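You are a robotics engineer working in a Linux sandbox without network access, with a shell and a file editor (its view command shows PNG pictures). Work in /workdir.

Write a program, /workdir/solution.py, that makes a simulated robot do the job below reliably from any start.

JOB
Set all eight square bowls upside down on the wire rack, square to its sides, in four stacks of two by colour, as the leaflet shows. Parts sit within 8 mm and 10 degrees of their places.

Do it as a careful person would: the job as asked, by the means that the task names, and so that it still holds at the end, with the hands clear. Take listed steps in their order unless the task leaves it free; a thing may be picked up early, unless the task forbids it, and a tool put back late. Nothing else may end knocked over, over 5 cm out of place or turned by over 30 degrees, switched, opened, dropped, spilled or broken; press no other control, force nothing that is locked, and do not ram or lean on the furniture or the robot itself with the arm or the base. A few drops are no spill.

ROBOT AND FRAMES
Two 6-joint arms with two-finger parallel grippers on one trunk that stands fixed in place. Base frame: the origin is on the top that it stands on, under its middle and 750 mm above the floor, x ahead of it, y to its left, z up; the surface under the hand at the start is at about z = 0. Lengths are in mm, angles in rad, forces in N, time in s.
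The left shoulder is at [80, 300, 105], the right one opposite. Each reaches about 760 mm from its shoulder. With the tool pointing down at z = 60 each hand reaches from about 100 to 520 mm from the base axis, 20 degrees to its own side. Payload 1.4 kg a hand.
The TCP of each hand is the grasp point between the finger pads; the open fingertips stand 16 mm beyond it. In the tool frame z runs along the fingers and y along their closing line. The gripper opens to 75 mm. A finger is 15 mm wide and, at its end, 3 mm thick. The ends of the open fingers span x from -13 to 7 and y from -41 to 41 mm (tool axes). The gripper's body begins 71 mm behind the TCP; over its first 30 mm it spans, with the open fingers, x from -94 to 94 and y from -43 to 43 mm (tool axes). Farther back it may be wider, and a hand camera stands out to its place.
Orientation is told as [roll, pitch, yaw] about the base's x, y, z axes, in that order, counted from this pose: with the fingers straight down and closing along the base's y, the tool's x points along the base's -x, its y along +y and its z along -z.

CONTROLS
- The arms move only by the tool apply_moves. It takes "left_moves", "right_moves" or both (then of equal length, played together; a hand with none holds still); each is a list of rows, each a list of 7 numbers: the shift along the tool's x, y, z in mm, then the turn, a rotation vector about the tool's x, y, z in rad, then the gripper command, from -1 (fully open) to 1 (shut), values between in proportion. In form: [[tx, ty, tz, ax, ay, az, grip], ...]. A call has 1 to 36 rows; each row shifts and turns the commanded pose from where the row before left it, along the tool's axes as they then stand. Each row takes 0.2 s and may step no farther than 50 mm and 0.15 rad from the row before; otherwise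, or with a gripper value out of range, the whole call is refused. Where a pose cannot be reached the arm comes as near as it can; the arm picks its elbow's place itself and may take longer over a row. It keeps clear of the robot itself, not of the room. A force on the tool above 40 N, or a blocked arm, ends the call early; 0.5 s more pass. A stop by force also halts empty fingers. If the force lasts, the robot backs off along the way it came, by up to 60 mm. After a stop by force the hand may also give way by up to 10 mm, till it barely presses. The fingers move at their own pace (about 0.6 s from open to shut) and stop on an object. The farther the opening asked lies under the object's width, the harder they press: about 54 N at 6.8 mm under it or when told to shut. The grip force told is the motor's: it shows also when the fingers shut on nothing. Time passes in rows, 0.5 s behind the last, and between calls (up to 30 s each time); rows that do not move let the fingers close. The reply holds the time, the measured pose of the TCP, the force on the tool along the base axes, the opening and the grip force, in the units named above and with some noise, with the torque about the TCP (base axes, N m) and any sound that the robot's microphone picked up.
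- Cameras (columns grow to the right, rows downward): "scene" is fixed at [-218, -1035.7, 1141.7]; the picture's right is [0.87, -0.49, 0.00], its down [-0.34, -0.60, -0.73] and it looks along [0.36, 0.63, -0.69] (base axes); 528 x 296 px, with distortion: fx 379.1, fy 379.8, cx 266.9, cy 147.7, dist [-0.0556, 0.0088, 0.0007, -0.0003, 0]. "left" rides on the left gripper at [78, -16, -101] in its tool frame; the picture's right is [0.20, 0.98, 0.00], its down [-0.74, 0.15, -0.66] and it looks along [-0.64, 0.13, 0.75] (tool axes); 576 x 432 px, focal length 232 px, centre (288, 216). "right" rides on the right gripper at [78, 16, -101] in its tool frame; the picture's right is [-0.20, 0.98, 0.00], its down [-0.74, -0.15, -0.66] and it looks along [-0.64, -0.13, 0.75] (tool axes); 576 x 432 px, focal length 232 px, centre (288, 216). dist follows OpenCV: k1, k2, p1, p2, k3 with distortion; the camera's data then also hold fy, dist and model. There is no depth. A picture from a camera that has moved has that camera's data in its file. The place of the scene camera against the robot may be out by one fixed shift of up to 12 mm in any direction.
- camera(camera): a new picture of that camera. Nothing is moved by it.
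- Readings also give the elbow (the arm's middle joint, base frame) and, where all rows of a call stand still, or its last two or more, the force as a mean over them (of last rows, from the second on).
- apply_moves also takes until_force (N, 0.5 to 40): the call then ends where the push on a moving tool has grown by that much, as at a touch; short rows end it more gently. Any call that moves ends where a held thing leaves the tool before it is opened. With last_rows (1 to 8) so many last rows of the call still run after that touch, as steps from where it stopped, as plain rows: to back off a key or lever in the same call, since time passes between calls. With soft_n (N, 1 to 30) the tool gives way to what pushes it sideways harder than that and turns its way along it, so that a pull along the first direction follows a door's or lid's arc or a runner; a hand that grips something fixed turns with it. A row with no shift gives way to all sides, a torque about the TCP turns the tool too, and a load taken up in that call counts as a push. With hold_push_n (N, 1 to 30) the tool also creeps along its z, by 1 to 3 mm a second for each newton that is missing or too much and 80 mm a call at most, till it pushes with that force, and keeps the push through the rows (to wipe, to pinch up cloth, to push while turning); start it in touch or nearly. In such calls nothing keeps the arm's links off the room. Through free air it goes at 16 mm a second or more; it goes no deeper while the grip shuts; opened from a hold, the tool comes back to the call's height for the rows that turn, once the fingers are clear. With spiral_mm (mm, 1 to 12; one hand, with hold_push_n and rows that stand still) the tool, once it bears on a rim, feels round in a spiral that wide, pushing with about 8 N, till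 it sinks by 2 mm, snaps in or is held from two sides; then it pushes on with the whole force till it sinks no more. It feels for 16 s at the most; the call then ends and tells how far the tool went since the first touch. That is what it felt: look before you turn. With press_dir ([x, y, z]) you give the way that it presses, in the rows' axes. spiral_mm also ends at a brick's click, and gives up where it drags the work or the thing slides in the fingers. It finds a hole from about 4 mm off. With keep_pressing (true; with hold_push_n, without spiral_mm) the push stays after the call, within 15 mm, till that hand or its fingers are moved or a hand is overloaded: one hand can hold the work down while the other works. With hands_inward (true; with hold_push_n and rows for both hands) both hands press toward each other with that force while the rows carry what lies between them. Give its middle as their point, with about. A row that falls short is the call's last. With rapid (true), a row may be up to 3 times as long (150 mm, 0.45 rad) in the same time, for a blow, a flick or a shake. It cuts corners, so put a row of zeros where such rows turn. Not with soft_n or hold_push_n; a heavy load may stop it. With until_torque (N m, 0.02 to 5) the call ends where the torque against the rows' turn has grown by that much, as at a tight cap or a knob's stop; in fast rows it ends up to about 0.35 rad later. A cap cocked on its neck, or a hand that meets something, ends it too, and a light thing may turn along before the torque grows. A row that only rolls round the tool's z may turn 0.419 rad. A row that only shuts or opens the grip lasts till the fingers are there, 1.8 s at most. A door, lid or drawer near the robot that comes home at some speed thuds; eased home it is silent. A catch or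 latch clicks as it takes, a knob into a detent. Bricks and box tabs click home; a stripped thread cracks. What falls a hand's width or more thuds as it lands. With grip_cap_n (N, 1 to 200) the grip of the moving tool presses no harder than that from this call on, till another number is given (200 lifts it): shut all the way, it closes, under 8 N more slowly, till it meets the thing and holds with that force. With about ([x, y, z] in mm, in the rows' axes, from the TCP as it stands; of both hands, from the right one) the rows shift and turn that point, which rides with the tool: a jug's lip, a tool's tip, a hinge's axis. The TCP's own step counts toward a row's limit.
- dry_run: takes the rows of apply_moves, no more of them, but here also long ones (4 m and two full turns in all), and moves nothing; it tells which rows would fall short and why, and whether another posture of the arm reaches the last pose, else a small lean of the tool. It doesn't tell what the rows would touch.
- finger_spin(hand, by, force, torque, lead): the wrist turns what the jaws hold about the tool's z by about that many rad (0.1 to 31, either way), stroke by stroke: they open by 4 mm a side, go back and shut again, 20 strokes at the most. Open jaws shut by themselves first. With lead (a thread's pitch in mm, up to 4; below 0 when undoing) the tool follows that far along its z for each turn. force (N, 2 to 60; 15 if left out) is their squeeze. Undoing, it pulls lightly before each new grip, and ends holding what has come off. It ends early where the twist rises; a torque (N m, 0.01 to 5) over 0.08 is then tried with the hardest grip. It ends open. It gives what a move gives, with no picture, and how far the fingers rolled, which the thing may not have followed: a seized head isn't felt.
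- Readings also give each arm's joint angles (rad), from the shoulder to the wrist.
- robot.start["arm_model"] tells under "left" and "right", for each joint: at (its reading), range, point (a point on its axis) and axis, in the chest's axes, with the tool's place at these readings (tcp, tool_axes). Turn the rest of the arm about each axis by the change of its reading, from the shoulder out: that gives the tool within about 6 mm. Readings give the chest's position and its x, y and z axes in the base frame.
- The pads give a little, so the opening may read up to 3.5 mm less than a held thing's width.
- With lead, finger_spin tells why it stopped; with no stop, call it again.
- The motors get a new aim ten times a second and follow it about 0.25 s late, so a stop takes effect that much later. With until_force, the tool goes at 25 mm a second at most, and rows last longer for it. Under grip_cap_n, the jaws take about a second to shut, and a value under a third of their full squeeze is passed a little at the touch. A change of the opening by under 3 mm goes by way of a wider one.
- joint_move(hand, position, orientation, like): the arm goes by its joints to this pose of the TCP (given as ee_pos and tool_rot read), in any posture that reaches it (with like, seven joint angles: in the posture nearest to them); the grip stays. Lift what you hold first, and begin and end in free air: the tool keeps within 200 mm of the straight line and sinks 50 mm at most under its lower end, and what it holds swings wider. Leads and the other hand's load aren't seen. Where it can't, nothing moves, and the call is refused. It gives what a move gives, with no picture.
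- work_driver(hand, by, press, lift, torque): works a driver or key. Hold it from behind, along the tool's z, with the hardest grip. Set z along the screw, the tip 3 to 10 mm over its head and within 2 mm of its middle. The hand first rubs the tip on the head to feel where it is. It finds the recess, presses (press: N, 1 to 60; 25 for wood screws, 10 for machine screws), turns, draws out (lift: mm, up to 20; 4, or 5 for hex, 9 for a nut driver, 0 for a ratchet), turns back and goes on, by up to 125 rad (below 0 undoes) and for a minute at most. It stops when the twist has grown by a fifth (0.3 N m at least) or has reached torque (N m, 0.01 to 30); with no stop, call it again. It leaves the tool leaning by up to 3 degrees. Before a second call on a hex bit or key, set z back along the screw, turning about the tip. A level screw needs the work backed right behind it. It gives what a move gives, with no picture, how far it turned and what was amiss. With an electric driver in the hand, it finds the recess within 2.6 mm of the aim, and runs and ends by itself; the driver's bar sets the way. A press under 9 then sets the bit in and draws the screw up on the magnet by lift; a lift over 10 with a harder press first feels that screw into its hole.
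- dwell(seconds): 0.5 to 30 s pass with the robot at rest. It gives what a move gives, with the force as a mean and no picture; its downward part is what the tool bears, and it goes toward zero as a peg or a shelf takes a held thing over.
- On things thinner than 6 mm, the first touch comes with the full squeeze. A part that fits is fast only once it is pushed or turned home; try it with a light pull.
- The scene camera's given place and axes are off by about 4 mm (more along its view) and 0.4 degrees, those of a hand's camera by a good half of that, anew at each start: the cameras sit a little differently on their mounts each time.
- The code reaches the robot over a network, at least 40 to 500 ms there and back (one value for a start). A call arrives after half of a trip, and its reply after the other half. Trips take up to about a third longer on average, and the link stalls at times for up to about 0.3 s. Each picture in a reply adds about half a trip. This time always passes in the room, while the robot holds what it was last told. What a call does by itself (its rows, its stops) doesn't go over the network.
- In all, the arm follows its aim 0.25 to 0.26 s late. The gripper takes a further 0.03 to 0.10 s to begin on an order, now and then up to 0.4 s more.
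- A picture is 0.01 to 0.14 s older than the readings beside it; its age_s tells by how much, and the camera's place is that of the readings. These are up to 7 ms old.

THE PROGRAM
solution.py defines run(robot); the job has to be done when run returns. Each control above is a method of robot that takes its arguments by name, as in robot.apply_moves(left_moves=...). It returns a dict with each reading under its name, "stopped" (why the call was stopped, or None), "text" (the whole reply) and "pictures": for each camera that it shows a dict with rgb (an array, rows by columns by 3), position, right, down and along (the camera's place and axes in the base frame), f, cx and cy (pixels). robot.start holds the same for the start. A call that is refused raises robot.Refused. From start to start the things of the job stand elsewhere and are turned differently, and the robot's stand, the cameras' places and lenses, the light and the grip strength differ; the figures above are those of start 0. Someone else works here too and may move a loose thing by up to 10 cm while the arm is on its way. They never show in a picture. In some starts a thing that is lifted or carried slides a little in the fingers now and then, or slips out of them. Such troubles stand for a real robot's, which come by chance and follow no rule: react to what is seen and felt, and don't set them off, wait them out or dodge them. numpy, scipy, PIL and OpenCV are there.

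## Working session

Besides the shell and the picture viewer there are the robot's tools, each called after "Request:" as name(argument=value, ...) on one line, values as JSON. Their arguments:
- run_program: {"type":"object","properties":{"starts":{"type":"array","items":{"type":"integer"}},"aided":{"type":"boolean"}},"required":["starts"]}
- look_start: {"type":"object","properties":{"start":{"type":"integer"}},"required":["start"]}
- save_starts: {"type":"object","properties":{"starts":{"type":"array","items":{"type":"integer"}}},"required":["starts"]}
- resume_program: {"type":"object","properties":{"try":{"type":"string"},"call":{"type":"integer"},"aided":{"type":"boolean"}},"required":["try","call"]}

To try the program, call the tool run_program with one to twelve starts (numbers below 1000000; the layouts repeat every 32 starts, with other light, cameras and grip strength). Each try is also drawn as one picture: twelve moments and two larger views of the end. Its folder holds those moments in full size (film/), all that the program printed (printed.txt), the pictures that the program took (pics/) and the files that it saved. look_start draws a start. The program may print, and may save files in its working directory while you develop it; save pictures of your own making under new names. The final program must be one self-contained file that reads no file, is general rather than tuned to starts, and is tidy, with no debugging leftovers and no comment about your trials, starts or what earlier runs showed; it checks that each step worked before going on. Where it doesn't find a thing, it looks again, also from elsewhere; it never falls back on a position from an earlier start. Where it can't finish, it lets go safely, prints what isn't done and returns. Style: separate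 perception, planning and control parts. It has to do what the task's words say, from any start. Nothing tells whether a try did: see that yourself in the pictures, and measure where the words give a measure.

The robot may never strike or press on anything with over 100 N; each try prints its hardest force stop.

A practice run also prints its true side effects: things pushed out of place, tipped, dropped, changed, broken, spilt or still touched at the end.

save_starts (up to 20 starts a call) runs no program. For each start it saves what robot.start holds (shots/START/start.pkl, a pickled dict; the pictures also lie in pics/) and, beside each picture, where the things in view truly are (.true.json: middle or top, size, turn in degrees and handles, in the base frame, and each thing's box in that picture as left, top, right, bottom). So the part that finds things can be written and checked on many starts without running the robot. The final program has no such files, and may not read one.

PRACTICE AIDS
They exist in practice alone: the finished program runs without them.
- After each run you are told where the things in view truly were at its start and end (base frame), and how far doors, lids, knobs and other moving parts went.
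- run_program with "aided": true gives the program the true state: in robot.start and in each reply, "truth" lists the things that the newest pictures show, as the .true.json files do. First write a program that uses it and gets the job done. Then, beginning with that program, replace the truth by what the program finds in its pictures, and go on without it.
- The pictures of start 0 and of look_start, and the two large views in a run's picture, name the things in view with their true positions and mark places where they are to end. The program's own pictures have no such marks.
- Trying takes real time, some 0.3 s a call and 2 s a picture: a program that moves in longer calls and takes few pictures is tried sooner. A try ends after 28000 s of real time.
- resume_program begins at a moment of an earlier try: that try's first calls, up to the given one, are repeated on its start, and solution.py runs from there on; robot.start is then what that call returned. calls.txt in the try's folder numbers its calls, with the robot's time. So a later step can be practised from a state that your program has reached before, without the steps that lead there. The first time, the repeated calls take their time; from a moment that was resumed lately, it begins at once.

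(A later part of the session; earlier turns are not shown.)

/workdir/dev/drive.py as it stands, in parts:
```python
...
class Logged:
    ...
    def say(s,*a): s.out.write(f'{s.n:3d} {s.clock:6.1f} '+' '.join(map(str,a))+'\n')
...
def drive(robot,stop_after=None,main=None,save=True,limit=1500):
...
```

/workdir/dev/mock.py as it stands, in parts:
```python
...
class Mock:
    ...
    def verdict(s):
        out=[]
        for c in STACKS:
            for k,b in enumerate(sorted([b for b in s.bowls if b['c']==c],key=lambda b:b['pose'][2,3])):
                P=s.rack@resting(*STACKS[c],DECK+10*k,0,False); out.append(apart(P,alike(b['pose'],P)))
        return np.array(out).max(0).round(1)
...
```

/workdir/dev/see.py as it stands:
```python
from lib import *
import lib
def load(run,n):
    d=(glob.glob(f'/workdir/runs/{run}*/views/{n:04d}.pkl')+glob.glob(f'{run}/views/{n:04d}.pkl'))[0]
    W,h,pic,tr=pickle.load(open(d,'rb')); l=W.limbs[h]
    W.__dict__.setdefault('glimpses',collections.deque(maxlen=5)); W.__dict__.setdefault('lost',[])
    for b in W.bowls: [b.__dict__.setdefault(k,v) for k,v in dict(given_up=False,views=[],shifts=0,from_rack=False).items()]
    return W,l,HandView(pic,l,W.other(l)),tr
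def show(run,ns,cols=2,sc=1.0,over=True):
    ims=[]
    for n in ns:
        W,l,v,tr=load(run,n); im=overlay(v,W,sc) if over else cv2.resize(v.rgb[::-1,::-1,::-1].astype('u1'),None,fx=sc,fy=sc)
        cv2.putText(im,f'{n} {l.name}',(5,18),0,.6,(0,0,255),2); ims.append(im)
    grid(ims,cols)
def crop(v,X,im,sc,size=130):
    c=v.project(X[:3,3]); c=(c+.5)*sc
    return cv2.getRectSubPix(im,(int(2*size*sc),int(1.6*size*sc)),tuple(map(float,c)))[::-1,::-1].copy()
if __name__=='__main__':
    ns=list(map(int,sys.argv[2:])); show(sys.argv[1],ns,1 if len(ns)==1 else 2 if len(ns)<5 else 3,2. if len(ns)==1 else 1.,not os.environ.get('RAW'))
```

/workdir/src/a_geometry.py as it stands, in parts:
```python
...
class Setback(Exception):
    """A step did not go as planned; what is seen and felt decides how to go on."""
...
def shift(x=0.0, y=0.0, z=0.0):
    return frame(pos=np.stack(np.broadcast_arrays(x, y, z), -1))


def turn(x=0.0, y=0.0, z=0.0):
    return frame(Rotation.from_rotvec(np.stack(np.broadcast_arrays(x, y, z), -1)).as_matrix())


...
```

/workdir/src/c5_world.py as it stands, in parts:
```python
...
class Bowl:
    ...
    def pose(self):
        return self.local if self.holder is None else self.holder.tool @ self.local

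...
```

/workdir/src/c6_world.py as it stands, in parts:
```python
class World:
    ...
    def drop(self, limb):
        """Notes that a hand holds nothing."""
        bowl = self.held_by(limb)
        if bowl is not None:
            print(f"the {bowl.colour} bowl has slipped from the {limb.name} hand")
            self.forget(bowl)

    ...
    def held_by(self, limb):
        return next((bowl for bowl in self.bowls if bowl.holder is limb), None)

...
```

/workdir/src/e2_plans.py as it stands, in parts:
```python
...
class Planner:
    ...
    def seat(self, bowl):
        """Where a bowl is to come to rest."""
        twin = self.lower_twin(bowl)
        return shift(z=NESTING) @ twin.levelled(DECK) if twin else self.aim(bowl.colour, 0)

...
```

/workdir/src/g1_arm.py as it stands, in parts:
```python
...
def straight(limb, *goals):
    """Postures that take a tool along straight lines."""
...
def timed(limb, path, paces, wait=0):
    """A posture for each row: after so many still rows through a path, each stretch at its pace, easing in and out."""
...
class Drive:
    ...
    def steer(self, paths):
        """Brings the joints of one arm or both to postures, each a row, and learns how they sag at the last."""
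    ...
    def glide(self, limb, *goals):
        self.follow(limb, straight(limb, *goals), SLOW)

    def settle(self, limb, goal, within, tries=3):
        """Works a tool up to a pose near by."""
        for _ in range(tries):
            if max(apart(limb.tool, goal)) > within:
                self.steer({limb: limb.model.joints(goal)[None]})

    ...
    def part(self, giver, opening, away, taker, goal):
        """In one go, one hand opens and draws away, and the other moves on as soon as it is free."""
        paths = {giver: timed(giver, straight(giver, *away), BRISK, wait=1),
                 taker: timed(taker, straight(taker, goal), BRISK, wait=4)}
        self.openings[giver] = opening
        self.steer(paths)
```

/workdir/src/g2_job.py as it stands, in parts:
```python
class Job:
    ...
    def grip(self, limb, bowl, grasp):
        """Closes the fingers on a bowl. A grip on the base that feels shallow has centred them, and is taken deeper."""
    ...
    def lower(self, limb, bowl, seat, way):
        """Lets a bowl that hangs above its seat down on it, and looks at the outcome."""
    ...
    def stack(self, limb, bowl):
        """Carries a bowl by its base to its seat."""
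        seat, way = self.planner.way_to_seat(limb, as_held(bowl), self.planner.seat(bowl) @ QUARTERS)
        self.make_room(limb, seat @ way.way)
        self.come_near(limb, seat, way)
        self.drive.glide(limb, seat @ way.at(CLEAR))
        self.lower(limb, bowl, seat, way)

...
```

Request:
resume_program(try="035_start8", call=319, aided=true)

```text
start 8: the program ran to its end; ended at 763 s after 61 calls; force stops 0; side effects: none; picture: runs/036_start8/film.png
truly, at the start (base frame, mm): square bowl middle [224.0, 224.0, 22.0], turned 17.0 degrees; square bowl middle [428.0, -418.0, 22.0], turned -82.0 degrees; square bowl middle [248.0, 363.0, 22.0], turned -63.0 degrees; square bowl middle [442.0, -292.0, 22.0], turned -90.0 degrees; square bowl middle [476.0, 268.0, 22.0], turned 139.0 degrees; square bowl middle [296.0, -319.0, 22.0], turned -10.0 degrees; square bowl middle [408.0, 484.0, 22.0], turned 87.0 degrees; square bowl middle [265.0, -451.0, 22.0], turned -69.0 degrees; bowl leaflet middle [608.0, -379.0, 133.0], turned -90.0 degrees; wire rack middle [383.0, -38.0, 86.0], turned -90.0 degrees
truly, at the end (base frame, mm): square bowl middle [224.0, 224.0, 22.0], turned 17.0 degrees; square bowl middle [335.0, 22.0, 171.0], turned 89.0 degrees; square bowl middle [428.0, 29.0, 181.0], turned -3.0 degrees; square bowl middle [429.0, 29.0, 171.0], turned 177.0 degrees; square bowl middle [334.0, -91.0, 171.0], turned 90.0 degrees; square bowl middle [334.0, -91.0, 181.0], turned -180.0 degrees; square bowl middle [432.0, -95.0, 171.0], turned 179.0 degrees; square bowl middle [432.0, -95.0, 181.0], turned 89.0 degrees; wire rack middle [383.0, -38.0, 86.0], turned -90.0 degrees; bowl leaflet middle [608.0,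 -379.0, 133.0], turned -90.0 degrees
61 dev time limit
```

```bash
cd /workdir; cut -c1-190 runs/036_start8/trace.txt | head -90
```

```text
  1  633.9 == inspect
  4  642.6   rack right True 0.118 seen 0.41 [ 0.3 -0.4  0.   0.2 -0.  -0.1] [394.18 -40.81  -0.01]
  4  642.6   trk right green True m 0.97 s 0.97 n1 est [-48.5 -53.8 170.9] tilt 180 err [ 0.5 -0.8 -0.1] ttilt 180 149.4
  4  642.6   trk right blue True m 1.00 s 0.68 n1 est [ 49.7 -56.9 179.4] tilt 180 err [ 0.7  0.1 -1.6] ttilt 180 159.4
  4  642.6   trk right yellow True m 0.94 s 0.72 n1 est [-48.9  59.  171.3] tilt 180 err [-0.9 -1.   0.3] ttilt 180 149.4
  4  642.6   trk right pink True m 0.89 s 0.78 n1 est [ 45.2  67.  180.3] tilt 179 err [ 0.2  0.  -0.7] ttilt 180 None
  4  642.6   trk right green True m 1.00 s 0.93 n1 est [ -86.8 -281.2   22. ] tilt 0 err [ 0.2 -0.2  0. ] ttilt 0 0.0
  7  646.4   rack left True 0.110 seen 0.46 [-0.8 -0.8 -0.6 -0.1  0.2 -0.1] [394.24 -40.64  -0.02]
  7  646.4   trk left yellow True m 0.97 s 1.00 n1 est [-49.3  60.8 172.7] tilt 180 err [-1.3  0.8  1.7] ttilt 180 149.4
  7  646.4   trk left pink True m 0.92 s 0.78 n1 est [ 45.3  68.  180.2] tilt 178 err [ 0.3  1.  -0.8] ttilt 180 None
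  7  646.4   std left pink True 2 m 0.90 s 0.78 est [ 45.9  67.5 179.5] tilt 178 err [ 0.9  0.5 -1.5] ttilt 180
  7  646.4   trk left green True m 0.99 s 0.75 n1 est [-47.9 -52.4 171.7] tilt 180 err [1.1 0.6 0.7] ttilt 180 149.4
  7  646.4   trk left blue True m 0.95 s 0.80 n1 est [ 50.  -55.3 180.9] tilt 180 err [ 1.   1.7 -0.1] ttilt 180 159.4
  7  646.4   trk left yellow True m 1.00 s 0.79 n1 est [-163.1  263.4   23.7] tilt 0 err [-4.1  1.4  1.7] ttilt 0 0.0
  7  646.4 == take green
 10  655.0   trk right green True m 1.00 s 0.78 n1 est [ -89.8 -283.4   22.4] tilt 1 err [-2.8 -2.4  0.4] ttilt 0 0.0
 12  658.5   settle right 1 [3.2 0.3] [1.1 0.3] [-0.7, -2.8, 2.3]
 13  658.5   trk right green True m 0.97 s 0.95 n1 est [ -89.4 -282.2   22. ] tilt 1 err [-2.4 -1.2  0. ] ttilt 0 0.0
 14  660.4   settle right 0 [1.2 0.2] [1.2 0.2] [0.0, 0.2, 3.8]
 15  661.6   grip right 0.0 2.6 55.9 [0.3, -2.8, 2.3] 1.2s other 67.1
 17  663.7   trk right green True m 0.94 s 0.83 n1 est [-108.5 -276.    87.3] tilt 2 err [-1.5 -1.   0.3] ttilt 1 ('inhand', [1.8, 0.6, 0.8, 2.4, 0.4, 0.9], 'w', 2.3)
 17  663.7 == set_down right green
 19  671.4   trk right green True m 0.96 s 0.82 n1 est [-207.6  100.6   95. ] tilt 1 err [-4.6  1.6  4. ] ttilt 1 ('inhand', [1.8, -0.1, 2.1, 2.8, -0.3, 1.1], 'w', 2.3)
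 21  675.1   grip right 36.0 36.2 0.0 [-0.3, -1.0, 1.4] 1.2s other 67.1
 23  677.1   trk right green True m 0.99 s 1.00 n1 est [-207.7  102.5   26.1] tilt 1 err [-4.7  1.5  4.1] ttilt 0 0.0
 23  677.1   trk right yellow True m 1.00 s 0.74 n1 est [-164.8  265.    26.9] tilt 1 err [-5.8  3.   4.9] ttilt 0 0.0
 23  677.1 == take green
 25  684.6   grip left 36.0 35.9 0.0 [1.4, 0.3, 1.6] 1.3s other 36.2
 27  690.4   trk left green True m 1.00 s 1.00 n1 est [-204.8  100.9   23.9] tilt 0 err [-1.8 -0.1  1.9] ttilt 0 0.0
 27  690.4   trk left yellow True m 1.00 s 0.53 n1 est [-161.1  263.5   23.2] tilt 0 err [-2.1  1.5  1.2] ttilt 0 0.0
 29  693.8   settle left 1 [2.5 0.2] [2.  0.3] [-0.9, -3.5, 2.1]
 30  693.8   trk left green True m 1.00 s 0.95 n1 est [-203.5  101.    23.6] tilt 1 err [-0.5 -0.   1.6] ttilt 0 0.0
 31  695.8   settle left 0 [1.  0.5] [1.  0.5] [-1.1, -2.0, 2.0]
 32  697.1   grip left 0.0 2.5 56.2 [-1.4, -0.8, 2.3] 1.3s other 36.2
 34  699.3   trk left green True m 1.00 s 0.83 n1 est [-214.5  121.3   87.5] tilt 2 err [-0.5  0.3  2.5] ttilt 1 ('inhand', [-0.1, -0.1, 0.4, 1.3, -0.2, 2.0], 'w', 2.5)
 34  699.3 == hand_over left green
 34  699.3   plan tilt 131 [ -8. -10.  89.] turn 61
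 36  707.8   trk left green True m 0.96 s 0.82 n1 est [-55.9 -64.4 318.2] tilt 130 err [1.1 0.6 1.2] ttilt 130 ('inhand', [0.2, -0.6, 0.2, 0.3, -0.3, 1.2], 'w', 2.5)
 36  707.8   hover left True 0.107 seen 0.08 [ 0.3  0.9  0.1 -0.1 -0.1 -0.1] [394.31 -40.72  -0.01]
 37  710.2   settle left 0 [2.9 0.5] [2.9 0.5] [-0.2, -1.9, 1.7]
 38  711.5   grip right 75.0 75.0 0.1 [0.3, 1.4, 1.0] 1.3s other 2.5
 41  716.0   trk right green True m 0.98 s 0.44 n1 est [-56.4 -63.4 272.2] tilt 129 err [-1.4 -0.4  0.2] ttilt 131 ('inhand', [2.3, -3.0, -2.7, -1.1, -2.5, 4.5], 'w', 2.5)
 42  717.9   settle right 0 [1.9 0.1] [1.9 0.1] [-1.9, 0.1, -0.6]
 43  717.9   trk right green True m 0.94 s 0.67 n1 est [-56.8 -63.5 272.3] tilt 130 err [-1.8 -0.5  0.3] ttilt 131 ('inhand', [4.2, -3.0, -2.6, -0.7, -2.5, 1.9], 'w', 2.5)
 45  720.9   grip right 67.0 73.1 55.4 [6.1, -4.1, 5.6] 1.1s other 2.5
 46  722.3   relax right 73.0 55.3 [-2.4, 0.0, -2.9]
 47  723.9   grip left 6.0 6.6 0.1 [-1.2, 1.2, 2.8] 1.6s other 73.0
 48  727.8   part right 73.0 55.1 [0.6 0.6] 3.9s
 48  727.8 == lower right green  
 49  727.8   trk right green True m 0.90 s 0.61 n1 est [-51.  -52.2 206.5] tilt 179 err [-0.  -0.2  0.5] ttilt 178 ('inhand', [-2.4, -0.0, 1.2, 0.5, 0.4, 0.9], 'w', 73.0)
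 49  727.8   hover right True 0.110 seen 0.21 [ 0.6 -0.9 -0.2 -0.2 -0.2 -0.2] [394.43 -40.76  -0.01]
 50  729.8   settle right 0 [1.6 0.7] [1.6 0.7] [1.3, 3.3, 2.7]
 51  731.4   grip right 75.0 75.0 0.0 [1.3, 2.9, 2.3] 1.6s other 35.6
 53  734.0   grip right 67.0 66.9 0.1 [0.9, 0.1, -1.9] 1.2s other 35.6
 53  734.0 == inspect
 55  737.7   rack right False 0.067 seen 0.44 [0. 0. 0. 0. 0. 0.] [394.43 -40.76  -0.01]
 55  737.7   rack right False 0.065 seen 0.43 [0. 0. 0. 0. 0. 0.] [394.43 -40.76  -0.01]
 57  747.3   rack right True 0.121 seen 0.39 [ 0.6 -1.9 -0.5 -0.1 -0.3  0.1] [394.15 -41.19  -0.01]
 57  747.3   trk right green True m 0.95 s 0.96 n1 est [-47.5 -53.  180.7] tilt 177 err [ 1.5 -0.  -0.3] ttilt 180 None
 57  747.3   trk right blue True m 0.90 s 0.74 n1 est [ 48.8 -56.4 178.4] tilt 179 err [-0.2  0.6 -2.6] ttilt 180 159.4
 57  747.3   trk right yellow True m 0.98 s 0.84 n1 est [-48.7  59.  171.4] tilt 179 err [-0.7 -1.   0.4] ttilt 180 149.4
 57  747.3   trk right pink True m 0.87 s 0.81 n1 est [ 45.5  67.5 179.6] tilt 179 err [ 0.5  0.5 -1.4] ttilt 180 159.4
 57  747.3   trk right yellow True m 1.00 s 0.57 n1 est [-160.7  263.3   22.5] tilt 0 err [-1.7  1.3  0.5] ttilt 0 0.0
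 59  752.8   rack left True 0.099 seen 0.35 [ 0.3 -0.1 -0.1 -0.1  0.1  0. ] [394.13 -41.13  -0.01]
 59  752.8   trk left yellow True m 0.96 s 1.00 n1 est [-49.   61.  171.3] tilt 180 err [-1.   1.   0.3] ttilt 180 149.4
 59  752.8   trk left pink True m 0.93 s 0.50 n1 est [ 45.2  67.2 179. ] tilt 179 err [ 0.2  0.2 -2. ] ttilt 180 159.4
 59  752.8   trk left green True m 0.97 s 0.72 n1 est [-47.9 -50.3 182.4] tilt 177 err [1.1 2.7 1.4] ttilt 180 None
 59  752.8   std left green True 2 m 0.97 s 0.85 est [-47.5 -52.4 180.3] tilt 177 err [ 1.5  0.6 -0.7] ttilt 180
 59  752.8   trk left blue True m 1.00 s 0.78 n1 est [ 49.2 -55.1 181.2] tilt 180 err [0.2 1.9 0.2] ttilt 180 159.4
 59  752.8 == take yellow
 61  763.2 PRINT dev time limit
 61  763.2 cal [-0.1  0.6 -0.3 -3.6 -1.1  5.8] [-2.1 -0.9  3.7] [-0.9  1.  -0.3 -1.1  0.8 -2.6] [ 0.2  1.1 -1.1]
```

```bash
cd /workdir/dev; cat > stress.py <<'E'
"""provoked mishaps, to practise the recoveries"""
from drive import *
import lib
def main(J,R,p_drop=.45,p_off=.35):
    D,W,P=J.drive,J.world,J.planner; seed=int(os.getcwd().split('start')[-1]) if 'start' in os.getcwd() else 0
    rng=np.random.default_rng(seed); S=dict(done=set(),mode=None); part=D.part; lower=J.lower; glide=D.glide; settle=D.settle
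    def my_part(giver,opening,away,taker,goal):
        b=W.held_by(taker); key=(b.colour,len(P.stack(b.colour))); S['mode']=None
        if key not in S['done']:
            S['done'].add(key); u=rng.random(); S['mode']='drop' if u<p_drop else 'off' if u<p_drop+p_off else None
        if S['mode']!='drop': return part(giver,opening,away,taker,goal)
        paths={giver: timed(giver, straight(giver, *away), BRISK, wait=1), taker: timed(taker, straight(taker, goal), BRISK, wait=4)}
        k=int(rng.integers(2,10)); D.openings[giver]=opening; D.steer({l:p[:k] for l,p in paths.items()})
        R.say('PROVOKE drop',key,'row',k,(b.pose-P.seat(b))[:3,3].round(),f'tilt {np.degrees(np.arccos(b.pose[2,2])):.0f}')
        D.grip(taker,75.); D.grip(taker,67.)
        if taker.width>69: R.say('PROVOKE still held'); return part(giver,opening,away[-1:],taker,goal)
        W.drop(taker); raise Setback('provoked drop')
    D.part=my_part
    def my_lower(limb,bowl,seat,way):
        if S['mode']!='off': return lower(limb,bowl,seat,way)
        S['mode']=None; a=rng.uniform(0,6.28); r=rng.uniform(5,12); yaw=rng.choice([0,0,1,-1])*rng.uniform(.12,.25)
        off=shift(*seat[:3,3])@shift(r*np.cos(a),r*np.sin(a),3)@turn(z=yaw)@shift(*-seat[:3,3])
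        R.say('PROVOKE off',bowl.colour,len(P.stack(bowl.colour)),np.round([r*np.cos(a),r*np.sin(a),np.degrees(yaw)],1))
        def gl(l,*g): D.glide=glide; return glide(l,*[off@x for x in g])
        def se(l,g,*a,**k): D.settle=settle; return settle(l,off@g,*a,**k)
        cs=J.check_seat
        def check(*a):
            J.check_seat=cs; r=cs(*a); D.glide,D.settle=gl,se; return r
        J.check_seat=check
        try: return lower(limb,bowl,seat,way)
        finally: D.glide,D.settle,J.check_seat=glide,settle,cs
    J.lower=my_lower
    J.run()
E
cat > stress.sh <<'E'
d=/workdir/snap/$(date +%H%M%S); mkdir -p $d; cp /workdir/src/*.py $d/
cat > /workdir/solution.py <<X
import sys, os; sys.path.insert(0,'/workdir/dev'); os.environ['SRC']='$d'
from stress import *
def run(robot): drive(robot,200,lambda J,R: main(J,R,${2:-.45},${3:-.35}),limit=${1:-1200})
X
E
cat > /tmp/ms.py <<'E'
import sys; sys.path.insert(0,'/workdir/dev')
from mock import *
import lib; lib.EDGE_LOSS=-.25
from stress import main, drive
d='/tmp/mock0'; os.system(f'rm -rf {d}; mkdir -p {d}'); os.chdir(d)
m=Mock(0,0,0); drive(m,60,main,save=False); print(m.verdict(),m.time,m.events)
E
python /tmp/ms.py 2>&1 | tail; grep -E "PROV|==|PRINT" /tmp/mock0/trace.txt | cut -c1-120 | head -70
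```

```text
302 the blue bowl lies elsewhere than planned
329 the fingers found no hold on the pink bowl
358 the fingers found no hold on the pink bowl
388 the fingers found no hold on the pink bowl
632 the fingers found no hold on the pink bowl
694 not done: the lower pink bowl is not in its place
694 not done: the upper pink bowl is not in its place
694 not done: the upper green bowl is not in its place
694 not done: the upper yellow bowl is not in its place
[256.3 180. ] 890.8000000000428 ['release height 8.8', 'release height 9.3', 'set on other', 'release height 92.8', 'set on other', 'release height 72.7']
 21   37.3 == search
 37   67.3 == take blue
 47   79.6 == hand_over left blue
 60  100.6 PROVOKE off blue 0 [-0.7  5.2  0. ]
 60  100.6 == lower right blue  
 65  104.2 == inspect
 69  110.2 == take pink
 79  122.3 == hand_over right pink
 93  143.4 == lower left pink  
 98  147.0 == inspect
102  154.4 == take green
112  168.7 == hand_over left green
126  189.2 PROVOKE off green 0 [-1.2 -8.7  0. ]
126  189.2 == lower right green  
131  192.8 == inspect
135  198.8 == take green
145  211.6 == straighten right green
149  215.0 == inspect
153  221.0 == take yellow
163  235.7 == hand_over right yellow
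177  255.4 == lower left yellow  
182  259.0 == inspect
186  264.6 == take blue
195  276.2 == set_down right blue
202  289.3 == take blue
212  308.4 == hand_over left blue
226  327.9 PROVOKE drop ('blue', 1) row 5 [  4. -14.  82.] tilt 121
228  329.3 PRINT the blue bowl has slipped from the right hand
228  329.3 PRINT provoked drop
228  329.3 == recover
231  332.6 == inspect
235  342.4 == take blue
241  351.4 PRINT the blue bowl is not seen where it was
241  351.4 == recover
242  352.9 == inspect
246  359.3 == take pink
255  370.3 == set_down left pink
262  383.4 == take pink
272  398.5 == hand_over right pink
286  418.8 PROVOKE drop ('pink', 1) row 8 [-8.  9. 62.] tilt 141
288  420.2 PRINT the pink bowl has slipped from the left hand
288  420.2 PRINT provoked drop
288  420.2 == recover
291  424.1 == inspect
295  429.3 == take blue
302  438.6 PRINT the blue bowl lies elsewhere than planned
302  438.6 == recover
304  440.8 == inspect
308  446.6 == take pink
329  467.5 PRINT the fingers found no hold on the pink bowl
329  467.5 == recover
331  470.3 == inspect
337  477.8 == take pink
358  501.1 PRINT the fingers found no hold on the pink bowl
358  501.1 == recover
360  504.3 == inspect
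366  512.4 == take pink
388  535.8 PRINT the fingers found no hold on the pink bowl
388  535.8 == recover
390  539.2 == inspect
396  547.7 == take blue
410  564.5 == straighten right blue
415  569.4 == inspect
419  575.0 == take blue
429  586.2 == straighten right blue
433  590.4 == inspect
437  595.8 == take blue
447  606.8 == straighten right blue
451  611.0 == inspect
455  616.8 == take blue
```

```bash
cd /workdir/dev; sh stress.sh 1200
```

```text
(no output)
```

Request:
run_program(starts=[14,15,16,17], aided=true)

```text
start 14: the program ran to its end; ended at 242 s after 123 calls; force stops 0; side effects: none; picture: runs/037_start14/film.png
truly, at the start (base frame, mm): square bowl middle [283.0, 194.0, 22.0], turned -89.0 degrees; square bowl middle [398.0, -431.0, 22.0], turned -121.0 degrees; square bowl middle [333.0, 322.0, 22.0], turned 3.0 degrees; square bowl middle [375.0, -289.0, 22.0], turned -71.0 degrees; square bowl middle [479.0, 218.0, 22.0], turned -118.0 degrees; square bowl middle [228.0, -363.0, 22.0], turned -144.0 degrees; square bowl middle [420.0, 461.0, 22.0], turned -37.0 degrees; square bowl middle [240.0, -503.0, 22.0], turned 94.0 degrees; bowl leaflet middle [615.0, -405.0, 133.0], turned -91.0 degrees; wire rack middle [383.0, -38.0, 86.0], turned -90.0 degrees
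truly, at the end (base frame, mm): square bowl middle [283.0, 194.0, 22.0], turned -89.0 degrees; square bowl middle [398.0, -431.0, 22.0], turned -121.0 degrees; square bowl middle [333.0, 322.0, 22.0], turned 3.0 degrees; square bowl middle [453.0, -8.0, 172.0], turned 43.0 degrees; square bowl middle [479.0, 218.0, 22.0], turned -118.0 degrees; square bowl middle [228.0, -363.0, 22.0], turned -144.0 degrees; square bowl middle [432.0, -94.0, 171.0], turned -90.0 degrees; square bowl middle [240.0, -503.0, 22.0], turned 94.0 degrees; wire rack middle [383.0, -38.0, 86.0], turned -90.0 degrees; bowl leaflet middle [615.0, -405.0, 133.0], turned -91.0 degrees
108 the pink bowl has slipped from the left hand
108 provoked drop
122 neither hand can take the pink bowl
123 not done: the lower pink bowl is not in its place
123 not done: the lower green bowl is not in its place
123 not done: the lower yellow bowl is not in its place
123 not done: the upper blue bowl is not in its place
123 not done: the upper pink bowl is not in its place
123 not done: the upper green bowl is not in its place
123 not done: the upper yellow bowl is not in its place

start 15: the program ran to its end; ended at 1210 s after 623 calls; force stops 0; side effects: green bowl is still touched; picture: runs/037_start15/film.png
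truly, at the start (base frame, mm): square bowl middle [369.0, 288.0, 22.0], turned -156.0 degrees; square bowl middle [430.0, -423.0, 22.0], turned 132.0 degrees; square bowl middle [263.0, 434.0, 22.0], turned -147.0 degrees; square bowl middle [424.0, -243.0, 22.0], turned -99.0 degrees; square bowl middle [510.0, 265.0, 22.0], turned 117.0 degrees; square bowl middle [250.0, -329.0, 22.0], turned -141.0 degrees; square bowl middle [415.0, 420.0, 22.0], turned 0.0 degrees; square bowl middle [235.0, -477.0, 22.0], turned -79.0 degrees; bowl leaflet middle [618.0, -366.0, 133.0], turned -90.0 degrees; wire rack middle [383.0, 12.0, 86.0], turned -90.0 degrees
truly, at the end (base frame, mm): square bowl middle [369.0, 288.0, 22.0], turned -156.0 degrees; square bowl middle [308.0, 38.0, 171.0], turned -93.0 degrees; square bowl middle [403.0, 32.0, 181.0], turned 0.0 degrees; square bowl middle [403.0, 32.0, 171.0], turned -180.0 degrees; square bowl middle [304.0, -78.0, 171.0], turned 176.0 degrees; square bowl middle [321.0, -75.0, 312.0], turned -130.0 degrees; square bowl middle [399.0, -83.0, 171.0], turned -94.0 degrees; square bowl middle [399.0, -83.0, 181.0], turned 176.0 degrees; wire rack middle [352.0, -28.0, 86.0], turned -92.0 degrees; bowl leaflet middle [618.0, -366.0, 133.0], turned -90.0 degrees
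68 the blue bowl has slipped from the right hand
68 stopped in row 15 (right hand): the held thing left the tool; the commanded pose is now the measured one
175 the green bowl has slipped from the right hand
175 provoked drop
255 the fingers found no hold on the yellow bowl
411 the pink bowl has slipped from the left hand
411 stopped in row 6 (left hand): the held thing left the tool; the commanded pose is now the measured one
463 stopped in row 1 (left hand): the held thing left the tool; the commanded pose is now the measured one
489 stopped in row 1 (left hand): the held thing left the tool; the commanded pose is now the measured one
588 stopped in row 1 (right hand): the held thing left the tool; the commanded pose is now the measured one
620 the fingers found no hold on the green bowl
623 dev time limit

start 16: the program ran to its end; ended at 1203 s after 640 calls; force stops 0; side effects: green bowl is still touched; picture: runs/037_start16/film.png
truly, at the start (base frame, mm): square bowl middle [295.0, 245.0, 22.0], turned -27.0 degrees; square bowl middle [431.0, -443.0, 22.0], turned 170.0 degrees; square bowl middle [301.0, 421.0, 22.0], turned 125.0 degrees; square bowl middle [425.0, -309.0, 22.0], turned -78.0 degrees; square bowl middle [479.0, 209.0, 22.0], turned 142.0 degrees; square bowl middle [194.0, -317.0, 22.0], turned -107.0 degrees; square bowl middle [538.0, 421.0, 22.0], turned 139.0 degrees; square bowl middle [216.0, -539.0, 22.0], turned -176.0 degrees; bowl leaflet middle [607.0, -312.0, 133.0], turned -88.0 degrees; wire rack middle [383.0, -38.0, 86.0], turned -90.0 degrees
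truly, at the end (base frame, mm): square bowl middle [333.0, 23.0, 171.0], turned 0.0 degrees; square bowl middle [220.0, -309.0, 22.0], turned -160.0 degrees; square bowl middle [145.0, -86.0, 22.0], turned 43.0 degrees; square bowl middle [431.0, 23.0, 171.0], turned -179.0 degrees; square bowl middle [334.0, -91.0, 171.0], turned 91.0 degrees; square bowl middle [140.0, -362.0, 28.0], turned 119.0 degrees; square bowl middle [431.0, -91.0, 171.0], turned 90.0 degrees; square bowl middle [431.0, -91.0, 181.0], turned -90.0 degrees; wire rack middle [383.0, -39.0, 86.0], turned -89.0 degrees; bowl leaflet middle [607.0, -312.0, 133.0], turned -88.0 degrees
147 the pink bowl has slipped from the left hand
147 provoked drop
324 the blue bowl has slipped from the right hand
324 provoked drop
381 the yellow bowl has slipped from the left hand
381 stopped in row 13 (left hand): the held thing left the tool; the commanded pose is now the measured one
531 the yellow bowl is not seen where it was
557 stopped in row 1 (left hand): the held thing left the tool; the commanded pose is now the measured one
640 dev time limit

start 17: the program ran to its end; ended at 1202 s after 655 calls; force stops 0; side effects: none; picture: runs/037_start17/film.png
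truly, at the start (base frame, mm): square bowl middle [221.0, 218.0, 22.0], turned 127.0 degrees; square bowl middle [403.0, -434.0, 22.0], turned 106.0 degrees; square bowl middle [336.0, 471.0, 22.0], turned -99.0 degrees; square bowl middle [431.0, -297.0, 22.0], turned -102.0 degrees; square bowl middle [404.0, 202.0, 22.0], turned 7.0 degrees; square bowl middle [297.0, -282.0, 22.0], turned -109.0 degrees; square bowl middle [588.0, 346.0, 22.0], turned 92.0 degrees; square bowl middle [226.0, -454.0, 22.0], turned -119.0 degrees; bowl leaflet middle [605.0, -433.0, 133.0], turned -91.0 degrees; wire rack middle [383.0, -38.0, 86.0], turned -90.0 degrees
truly, at the end (base frame, mm): square bowl middle [221.0, 218.0, 22.0], turned 127.0 degrees; square bowl middle [335.0, 25.0, 171.0], turned -90.0 degrees; square bowl middle [431.0, 22.0, 181.0], turned 2.0 degrees; square bowl middle [431.0, 22.0, 171.0], turned -88.0 degrees; square bowl middle [331.0, -123.0, 171.0], turned -96.0 degrees; square bowl middle [314.0, -117.0, 189.0], turned -115.0 degrees; square bowl middle [428.0, -96.0, 171.0], turned -179.0 degrees; square bowl middle [428.0, -96.0, 181.0], turned 91.0 degrees; wire rack middle [381.0, -38.0, 86.0], turned -90.0 degrees
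109 the pink bowl has slipped from the left hand
109 provoked drop
169 the green bowl has slipped from the right hand
169 provoked drop
232 the yellow bowl has slipped from the left hand
232 provoked drop
311 the blue bowl has slipped from the right hand
311 provoked drop
468 the green bowl has slipped from the right hand
468 provoked drop
486 the green bowl is not seen where it was
497 the green bowl is not seen where it was
605 the fingers found no hold on the green bowl
655 dev time limit
```

```bash
cd /workdir; grep -vE "settle|relax|  grip" runs/037_start14/trace.txt | sed -n '/PROVOKE drop/,$p' | cut -c1-170 | head -40; cd dev; python see.py 037_start14 114 116 118 120
```

```text
106  203.9 PROVOKE drop ('pink', 0) row 2 [-4.  4. 47.] tilt 115
108  206.2 PRINT the pink bowl has slipped from the left hand
108  206.2 PRINT provoked drop
108  206.2 == recover
111  211.6 == inspect
113  214.0   rack left True 0.151 seen 0.61 [ 1.7 -0.3  0.8 -0.2 -0.5 -0.1] [382.19 -47.77  -0.02]
113  214.0   trk left blue True m 0.77 s 1.00 n8 est [ 48.9 -53.8 172.2] tilt 180 err [-0.1  2.2  1.2] ttilt 180 149.4
113  214.0   trk left yellow True m 1.00 s 0.77 n1 est [-101.   231.6   21.1] tilt 0 err [-1.  -0.4 -0.9] ttilt 0 0.0
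113  214.0   trk left pink True m 1.00 s 0.57 n1 est [-50.4 360.6  19.9] tilt 1 err [-0.4  0.6 -2.1] ttilt 0 0.0
113  214.0   new left pink m 0.99 s 0.87 est [ 70.2  29.8 171. ] tilt 0 err [ 0.2 -0.2 -1. ] ttilt 2 149.4
115  221.9   rack right True 0.161 seen 0.58 [-0.7  0.7  0.3  0.2  0.3  0.1] [382.23 -47.77  -0.02]
115  221.9   trk right blue True m 0.95 s 0.91 n1 est [ 48.9 -55.9 170.1] tilt 179 err [-0.1  0.1 -0.9] ttilt 180 149.4
115  221.9   trk right pink True m 0.95 s 0.85 n1 est [ 69.6  30.7 173.1] tilt 1 err [-0.4  0.7  1.1] ttilt 2 149.4
115  221.9   trk right green True m 1.00 s 1.00 n1 est [-153.3 -326.2   20.3] tilt 0 err [ 1.7 -1.2 -1.7] ttilt 0 0.0
115  221.9 == examine pink
118  227.3   trk right pink True m 0.94 s 0.90 n1 est [ 68.   33.1 171.7] tilt 1 err [-2.   3.1 -0.3] ttilt 2 149.4
118  227.3   trk right green True m 0.97 s 0.31 n1 est [ 90.5 260.1  22.8] tilt 0 err [-5.5  4.1  0.8] ttilt 0 0.0
120  233.6   trk right pink True m 0.99 s 0.88 n1 est [ 68.6  30.6 173.1] tilt 1 err [-1.4  0.6  1.1] ttilt 2 149.4
120  233.6   trk right green None m 1.00 s 0.28 n1 est [ 90.5 260.1  22.8] tilt 0 err [-5.5  4.1  0.8] ttilt 0 0.0
122  236.6   trk right pink True m 0.91 s 0.84 n1 est [ 70.4  29.1 171.9] tilt 1 err [ 0.4 -0.9 -0.1] ttilt 2 149.4
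122  236.6   trk right green True m 1.00 s 0.74 n1 est [ 95.6 256.1  22.8] tilt 0 err [-0.4  0.1  0.8] ttilt 0 0.0
122  236.6   trk right pink True m 0.98 s 1.00 n1 est [-51.6 360.   24.2] tilt 1 err [-1.6  0.   2.2] ttilt 0 0.0
122  236.6 PRINT neither hand can take the pink bowl
123  241.8 PRINT not done: the lower pink bowl is not in its place
123  241.8 PRINT not done: the lower green bowl is not in its place
123  241.8 PRINT not done: the lower yellow bowl is not in its place
123  241.8 PRINT not done: the upper blue bowl is not in its place
123  241.8 PRINT not done: the upper pink bowl is not in its place
123  241.8 PRINT not done: the upper green bowl is not in its place
123  241.8 PRINT not done: the upper yellow bowl is not in its place
123  241.8 cal [-0.7  1.   0.4 -1.5 -0.9  0.9] [-1.4 -0.6  2.8] [-0.7 -0.1  0.6  1.6 -1.7 -4.5] [ 1.4  1.2 -2.2]Traceback (most recent call last):
  File "/workdir/dev/see.py", line 19, in <module>
    ns=list(map(int,sys.argv[2:])); show(sys.argv[1],ns,1 if len(ns)==1 else 2 if len(ns)<5 else 3,2. if len(ns)==1 else 1.,not os.environ.get('RAW'))
                                    ~~~~^^^^^^^^^^^^^^^^^^^^^^^^^^^^^^^^^^^^^^^^^^^^^^^^^^^^^^^^^^^^^^^^^^^^^^^^^^^^^^^^^^^^^^^^^^^^^^^^^^^^^^^^^^^^^^
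  File "/workdir/dev/see.py", line 12, in show
    W,l,v,tr=load(run,n); im=overlay(v,W,sc) if over else cv2.resize(v.rgb[::-1,::-1,::-1].astype('u1'),None,fx=sc,fy=sc)
             ~~~~^^^^^^^
  File "/workdir/dev/see.py", line 4, in load
    d=(glob.glob(f'/workdir/runs/{run}*/views/{n:04d}.pkl')+glob.glob(f'{run}/views/{n:04d}.pkl'))[0]
      ~~~~~~~~~~~~~~~~~~~~~~~~~~~~~~~~~~~~~~~~~~~~~~~~~~~~~~~~~~~~~~~~~~~~~~~~~~~~~~~~~~~~~~~~~~~~^^^
IndexError: list index out of range
```

```bash
cd /workdir; for s in 15 16 17; do echo "--- $s"; grep -E "==|PROV|PRINT|!!" runs/037_start$s/trace.txt | grep -v "== inspect\|== recover\|== lower" | cut -c1-130 | awk '{$2="";print}' | tr '\n' ';' | sed 's/== //g; s/PRINT//g; s/  */ /g' ; echo; done
```

```text
--- 15
21 search;30 take blue;40 hand_over left blue;68 !! apply_moves 35.6 67.3 stopped in row 15 (right hand): the held thing left the tool; the comm [];68 the blue bowl has slipped from the right hand;68 stopped in row 15 (right hand): the held thing left the tool; the commanded pose is now the measured one;77 take blue;87 straighten right blue;95 take pink;106 hand_over right pink;144 take green;155 hand_over left green;173 PROVOKE drop ('green', 0) row 3 [-2. 0. 46.] tilt 127;175 the green bowl has slipped from the right hand;175 provoked drop;182 take green;192 hand_over left green;216 take yellow;230 hand_over right yellow;255 the fingers found no hold on the yellow bowl;259 hand_over right yellow;273 PROVOKE off yellow 0 [6.1 8. 0. ];282 take yellow;292 straighten left yellow;301 take blue;313 set_down right blue;319 take blue;333 hand_over left blue;359 PROVOKE off blue 1 [10.3 -1.6 0. ];370 take pink;379 set_down left pink;385 take pink;397 hand_over right pink;411 !! apply_moves 66.7 35.6 stopped in row 6 (left hand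): the held thing left the tool; the comman ['the right forearm lea;411 the pink bowl has slipped from the left hand;411 stopped in row 6 (left hand): the held thing left the tool; the commanded pose is now the measured one;428 take pink;437 hand_over right pink;463 !! apply_moves 66.8 6.6 stopped in row 1 (left hand): the held thing left the tool; the comman [];463 stopped in row 1 (left hand): the held thing left the tool; the commanded pose is now the measured one;470 hand_over right pink;489 !! apply_moves 66.5 5.2 stopped in row 1 (left hand): the held thing left the tool; the comman [];489 stopped in row 1 (left hand): the held thing left the tool; the commanded pose is now the measured one;496 hand_over right pink;521 take blue;531 straighten right blue;541 take green;552 set_down right green;558 take green;570 hand_over left green;588 !! apply_moves 4.1 69.8 stopped in row 1 (right hand): the held thing left the tool; the comma [];588 stopped in row 1 (right hand): the held thing left the tool; the commanded pose is now the measured one;595 hand_over left green;620 the fingers found no hold on the green bowl;623 dev time limit;
--- 16
21 search;41 take blue;54 hand_over left blue;58 !! apply_moves 2.4 75.0 None ['the left forearm leant on something, up to 13 N'];59 !! apply_moves 2.4 75.0 None ['the left forearm leant on something, up to 12 N'];60 !! apply_moves 2.4 75.0 None ['the left forearm leant on something, up to 13 N'];61 !! apply_moves 2.4 75.0 None ['the left forearm leant on something, up to 13 N'];62 !! apply_moves 2.4 75.0 None ['the left forearm leant on something, up to 12 N'];63 !! apply_moves 2.4 75.0 None ['the left forearm leant on something, up to 12 N'];65 !! apply_moves 2.4 75.0 None ['the left forearm leant on something, up to 12 N'];67 !!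 apply_moves 2.4 75.0 None ['the left forearm leant on something, up to 12 N'];68 !! apply_moves 2.4 72.8 None ['the left forearm leant on something, up to 11 N'];69 !! apply_moves 2.4 72.8 None ['the left forearm leant on something, up to 11 N'];70 !! apply_moves 6.7 71.9 None ['the left forearm leant on something, up to 8 N'];71 !! apply_moves 35.6 71.8 None ['the left forearm leant on something, up to 8 N'];71 PROVOKE off blue 0 [-5.1 2.4 11.5];82 take blue;105 straighten right blue;114 take pink;125 hand_over right pink;145 PROVOKE drop ('pink', 0) row 4 [-7. 5. 49.] tilt 115;147 the pink bowl has slipped from the left hand;147 provoked drop;154 take pink;166 stack left pink;179 take blue;189 straighten right blue;198 take green;211 hand_over left green;235 take yellow;248 hand_over right yellow;280 take blue;292 set_down right blue;298 take blue;308 hand_over left blue;322 PROVOKE drop ('blue', 1) row 3 [-15. 10. 94.] tilt 127;324 the blue bowl has slipped from the right hand;324 provoked drop;335 take pink;351 set_down left pink;363 take yellow;380 set_down left yellow;381 !! apply_moves 67.0 75.1 stopped in row 13 (left hand): the held thing left the tool; the comma ['heard: thud'];381 the yellow bowl has slipped from the left hand;381 stopped in row 13 (left hand): the held thing left the tool; the commanded pose is now the measured one;388 search;404 take blue;416 set_down left blue;426 take green;449 stack right green;460 take blue;472 stack right blue;483 take pink;495 stack left pink;508 take yellow;518 set_down left yellow;524 take yellow;531 the yellow bowl is not seen where it was;533 take yellow;544 hand_over right yellow;557 !! apply_moves 67.3 6.2 stopped in row 1 (left hand): the held thing left the tool; the comman [];557 stopped in row 1 (left hand):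 the held thing left the tool; the commanded pose is now the measured one;564 hand_over right yellow;590 take blue;600 hand_over left blue;624 take pink;635 set_down left pink;640 dev time limit;
--- 17
21 search;46 take blue;57 hand_over left blue;79 take pink;92 hand_over right pink;107 PROVOKE drop ('pink', 0) row 5 [ 9. -3. 52.] tilt 114;109 the pink bowl has slipped from the left hand;109 provoked drop;116 take pink;127 stack left pink;140 take green;151 hand_over left green;167 PROVOKE drop ('green', 0) row 6 [ 1. 4. 48.] tilt 131;169 the green bowl has slipped from the right hand;169 provoked drop;176 take green;188 stack right green;201 take yellow;214 hand_over right yellow;230 PROVOKE drop ('yellow', 0) row 5 [ 2. -5. 56.] tilt 117;232 the yellow bowl has slipped from the left hand;232 provoked drop;239 take yellow;250 stack left yellow;262 take blue;272 set_down right blue;279 take blue;290 hand_over left blue;309 PROVOKE drop ('blue', 1) row 5 [ 3. -15. 82.] tilt 120;311 the blue bowl has slipped from the right hand;311 provoked drop;326 take blue;345 stack right blue;357 take pink;368 set_down left pink;374 take pink;386 hand_over right pink;401 PROVOKE off pink 1 [-0.4 -5.1 11.4];412 take green;424 set_down right green;430 take green;445 hand_over left green;466 PROVOKE drop ('green', 1) row 4 [ 5. -14. 88.] tilt 128;468 the green bowl has slipped from the right hand;468 provoked drop;477 take green;486 the green bowl is not seen where it was;491 take green;497 the green bowl is not seen where it was;502 search;584 take green;605 the fingers found no hold on the green bowl;611 search;655 dev time limit;
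```

```bash
cd /workdir; grep -E "rack (left|right)|hover" runs/037_start15/trace.txt | awk '{print $1,$3,$4,$5,$6,$(NF-2),$(NF-1),$NF}' | head -24; echo; sed -n '/54 .*hand_over/,/== inspect/p' runs/037_start16/trace.txt | cut -c1-200 | head -14; grep -h "forearm" runs/037_start15/trace.txt | cut -c1-250
```

```text
6 rack left True 0.143 [384.56 10.48 0.02]
8 rack left True 0.133 [380.68 7.65 -0.01]
10 rack left True 0.113 [379.31 7.91 -0.01]
12 rack left True 0.100 [379.36 8.59 -0.01]
15 rack right True 0.137 [379.3 10.93 -0.01]
17 rack right True 0.148 [377.29 8.49 -0.01]
19 rack right True 0.135 [377.8 9.13 -0.01]
21 rack right True 0.133 [377.9 9.28 -0.01]
42 hover left True 0.113 [377.13 9.9 -0.01]
75 rack right True 0.146 [377. 9.84 -0.01]
77 rack left True 0.124 [376.67 9.91 -0.01]
93 rack right True 0.144 [376.65 9.94 -0.01]
95 rack left True 0.138 [376.61 9.5 -0.01]
108 hover right True 0.119 [376.17 9.57 -0.01]
134 hover left True 0.137 [376.17 9.6 -0.01]
142 rack right True 0.129 [376.12 9.82 -0.01]
144 rack left True 0.128 [376.46 9.74 -0.01]
157 hover left True 0.101 [375.64 10.17 -0.01]
180 rack right True 0.176 [375.59 9.94 -0.01]
182 rack left True 0.105 [375.54 9.94 -0.01]
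194 hover left True 0.109 [375.19 10.11 -0.01]
206 hover right True 0.185 [375.27 10.04 -0.01]
214 rack right True 0.081 [375.44 10.14 -0.01]
216 rack left True 0.124 [375.52 10.07 -0.01]

 54  133.6 == hand_over left blue
 54  133.6   plan tilt 122 [-9. 14. 50.] turn 68
 54  133.6   route ends 1 59 min 1 at 0 lack 0
 57  144.7   trk left blue True m 0.99 s 0.87 n1 est [ 35.1 -38.  274.8] tilt 119 err [-0.9  7.   0.8] ttilt 118 ('inhand', [-1.4, -0.6, 4.0, 2.6, 6.7, 2.4], 'w', 2.4)
 57  144.7   hover left True 0.110 seen 0.40 [-0.6 -3.1  3.5 -0.2  0.5 -1.2] [386.92 -39.68  -0.01]
 58  147.0 !! apply_moves 2.4 75.0 None ['the left forearm leant on something, up to 13 N']
 59  148.0 !! apply_moves 2.4 75.0 None ['the left forearm leant on something, up to 12 N']
 60  149.1 !! apply_moves 2.4 75.0 None ['the left forearm leant on something, up to 13 N']
 61  150.1 !! apply_moves 2.4 75.0 None ['the left forearm leant on something, up to 13 N']
 61  150.1   settle left 3 [7.4 0.9] [6.2 0.6] [4.1, 0.5, 7.5]
 62  153.2 !! apply_moves 2.4 75.0 None ['the left forearm leant on something, up to 12 N']
 63  154.6 !! apply_moves 2.4 75.0 None ['the left forearm leant on something, up to 12 N']
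 64  154.6   trk right blue True m 0.92 s 0.63 n1 est [ 38.1 -45.  229.3] tilt 123 err [-4.   2.8  2.3] ttilt 122 ('inhand', [-1.6, -3.4, 3.0, 2.4, 4.8, 1.7], 'w', 2.4)
 65  156.6 !! apply_moves 2.4 75.0 None ['the left forearm leant on something, up to 12 N']
411  819.2 !! apply_moves 66.7 35.6 stopped in row 6 (left hand): the held thing left the tool; the comman ['the right forearm leant on something, up to 5 N']
```

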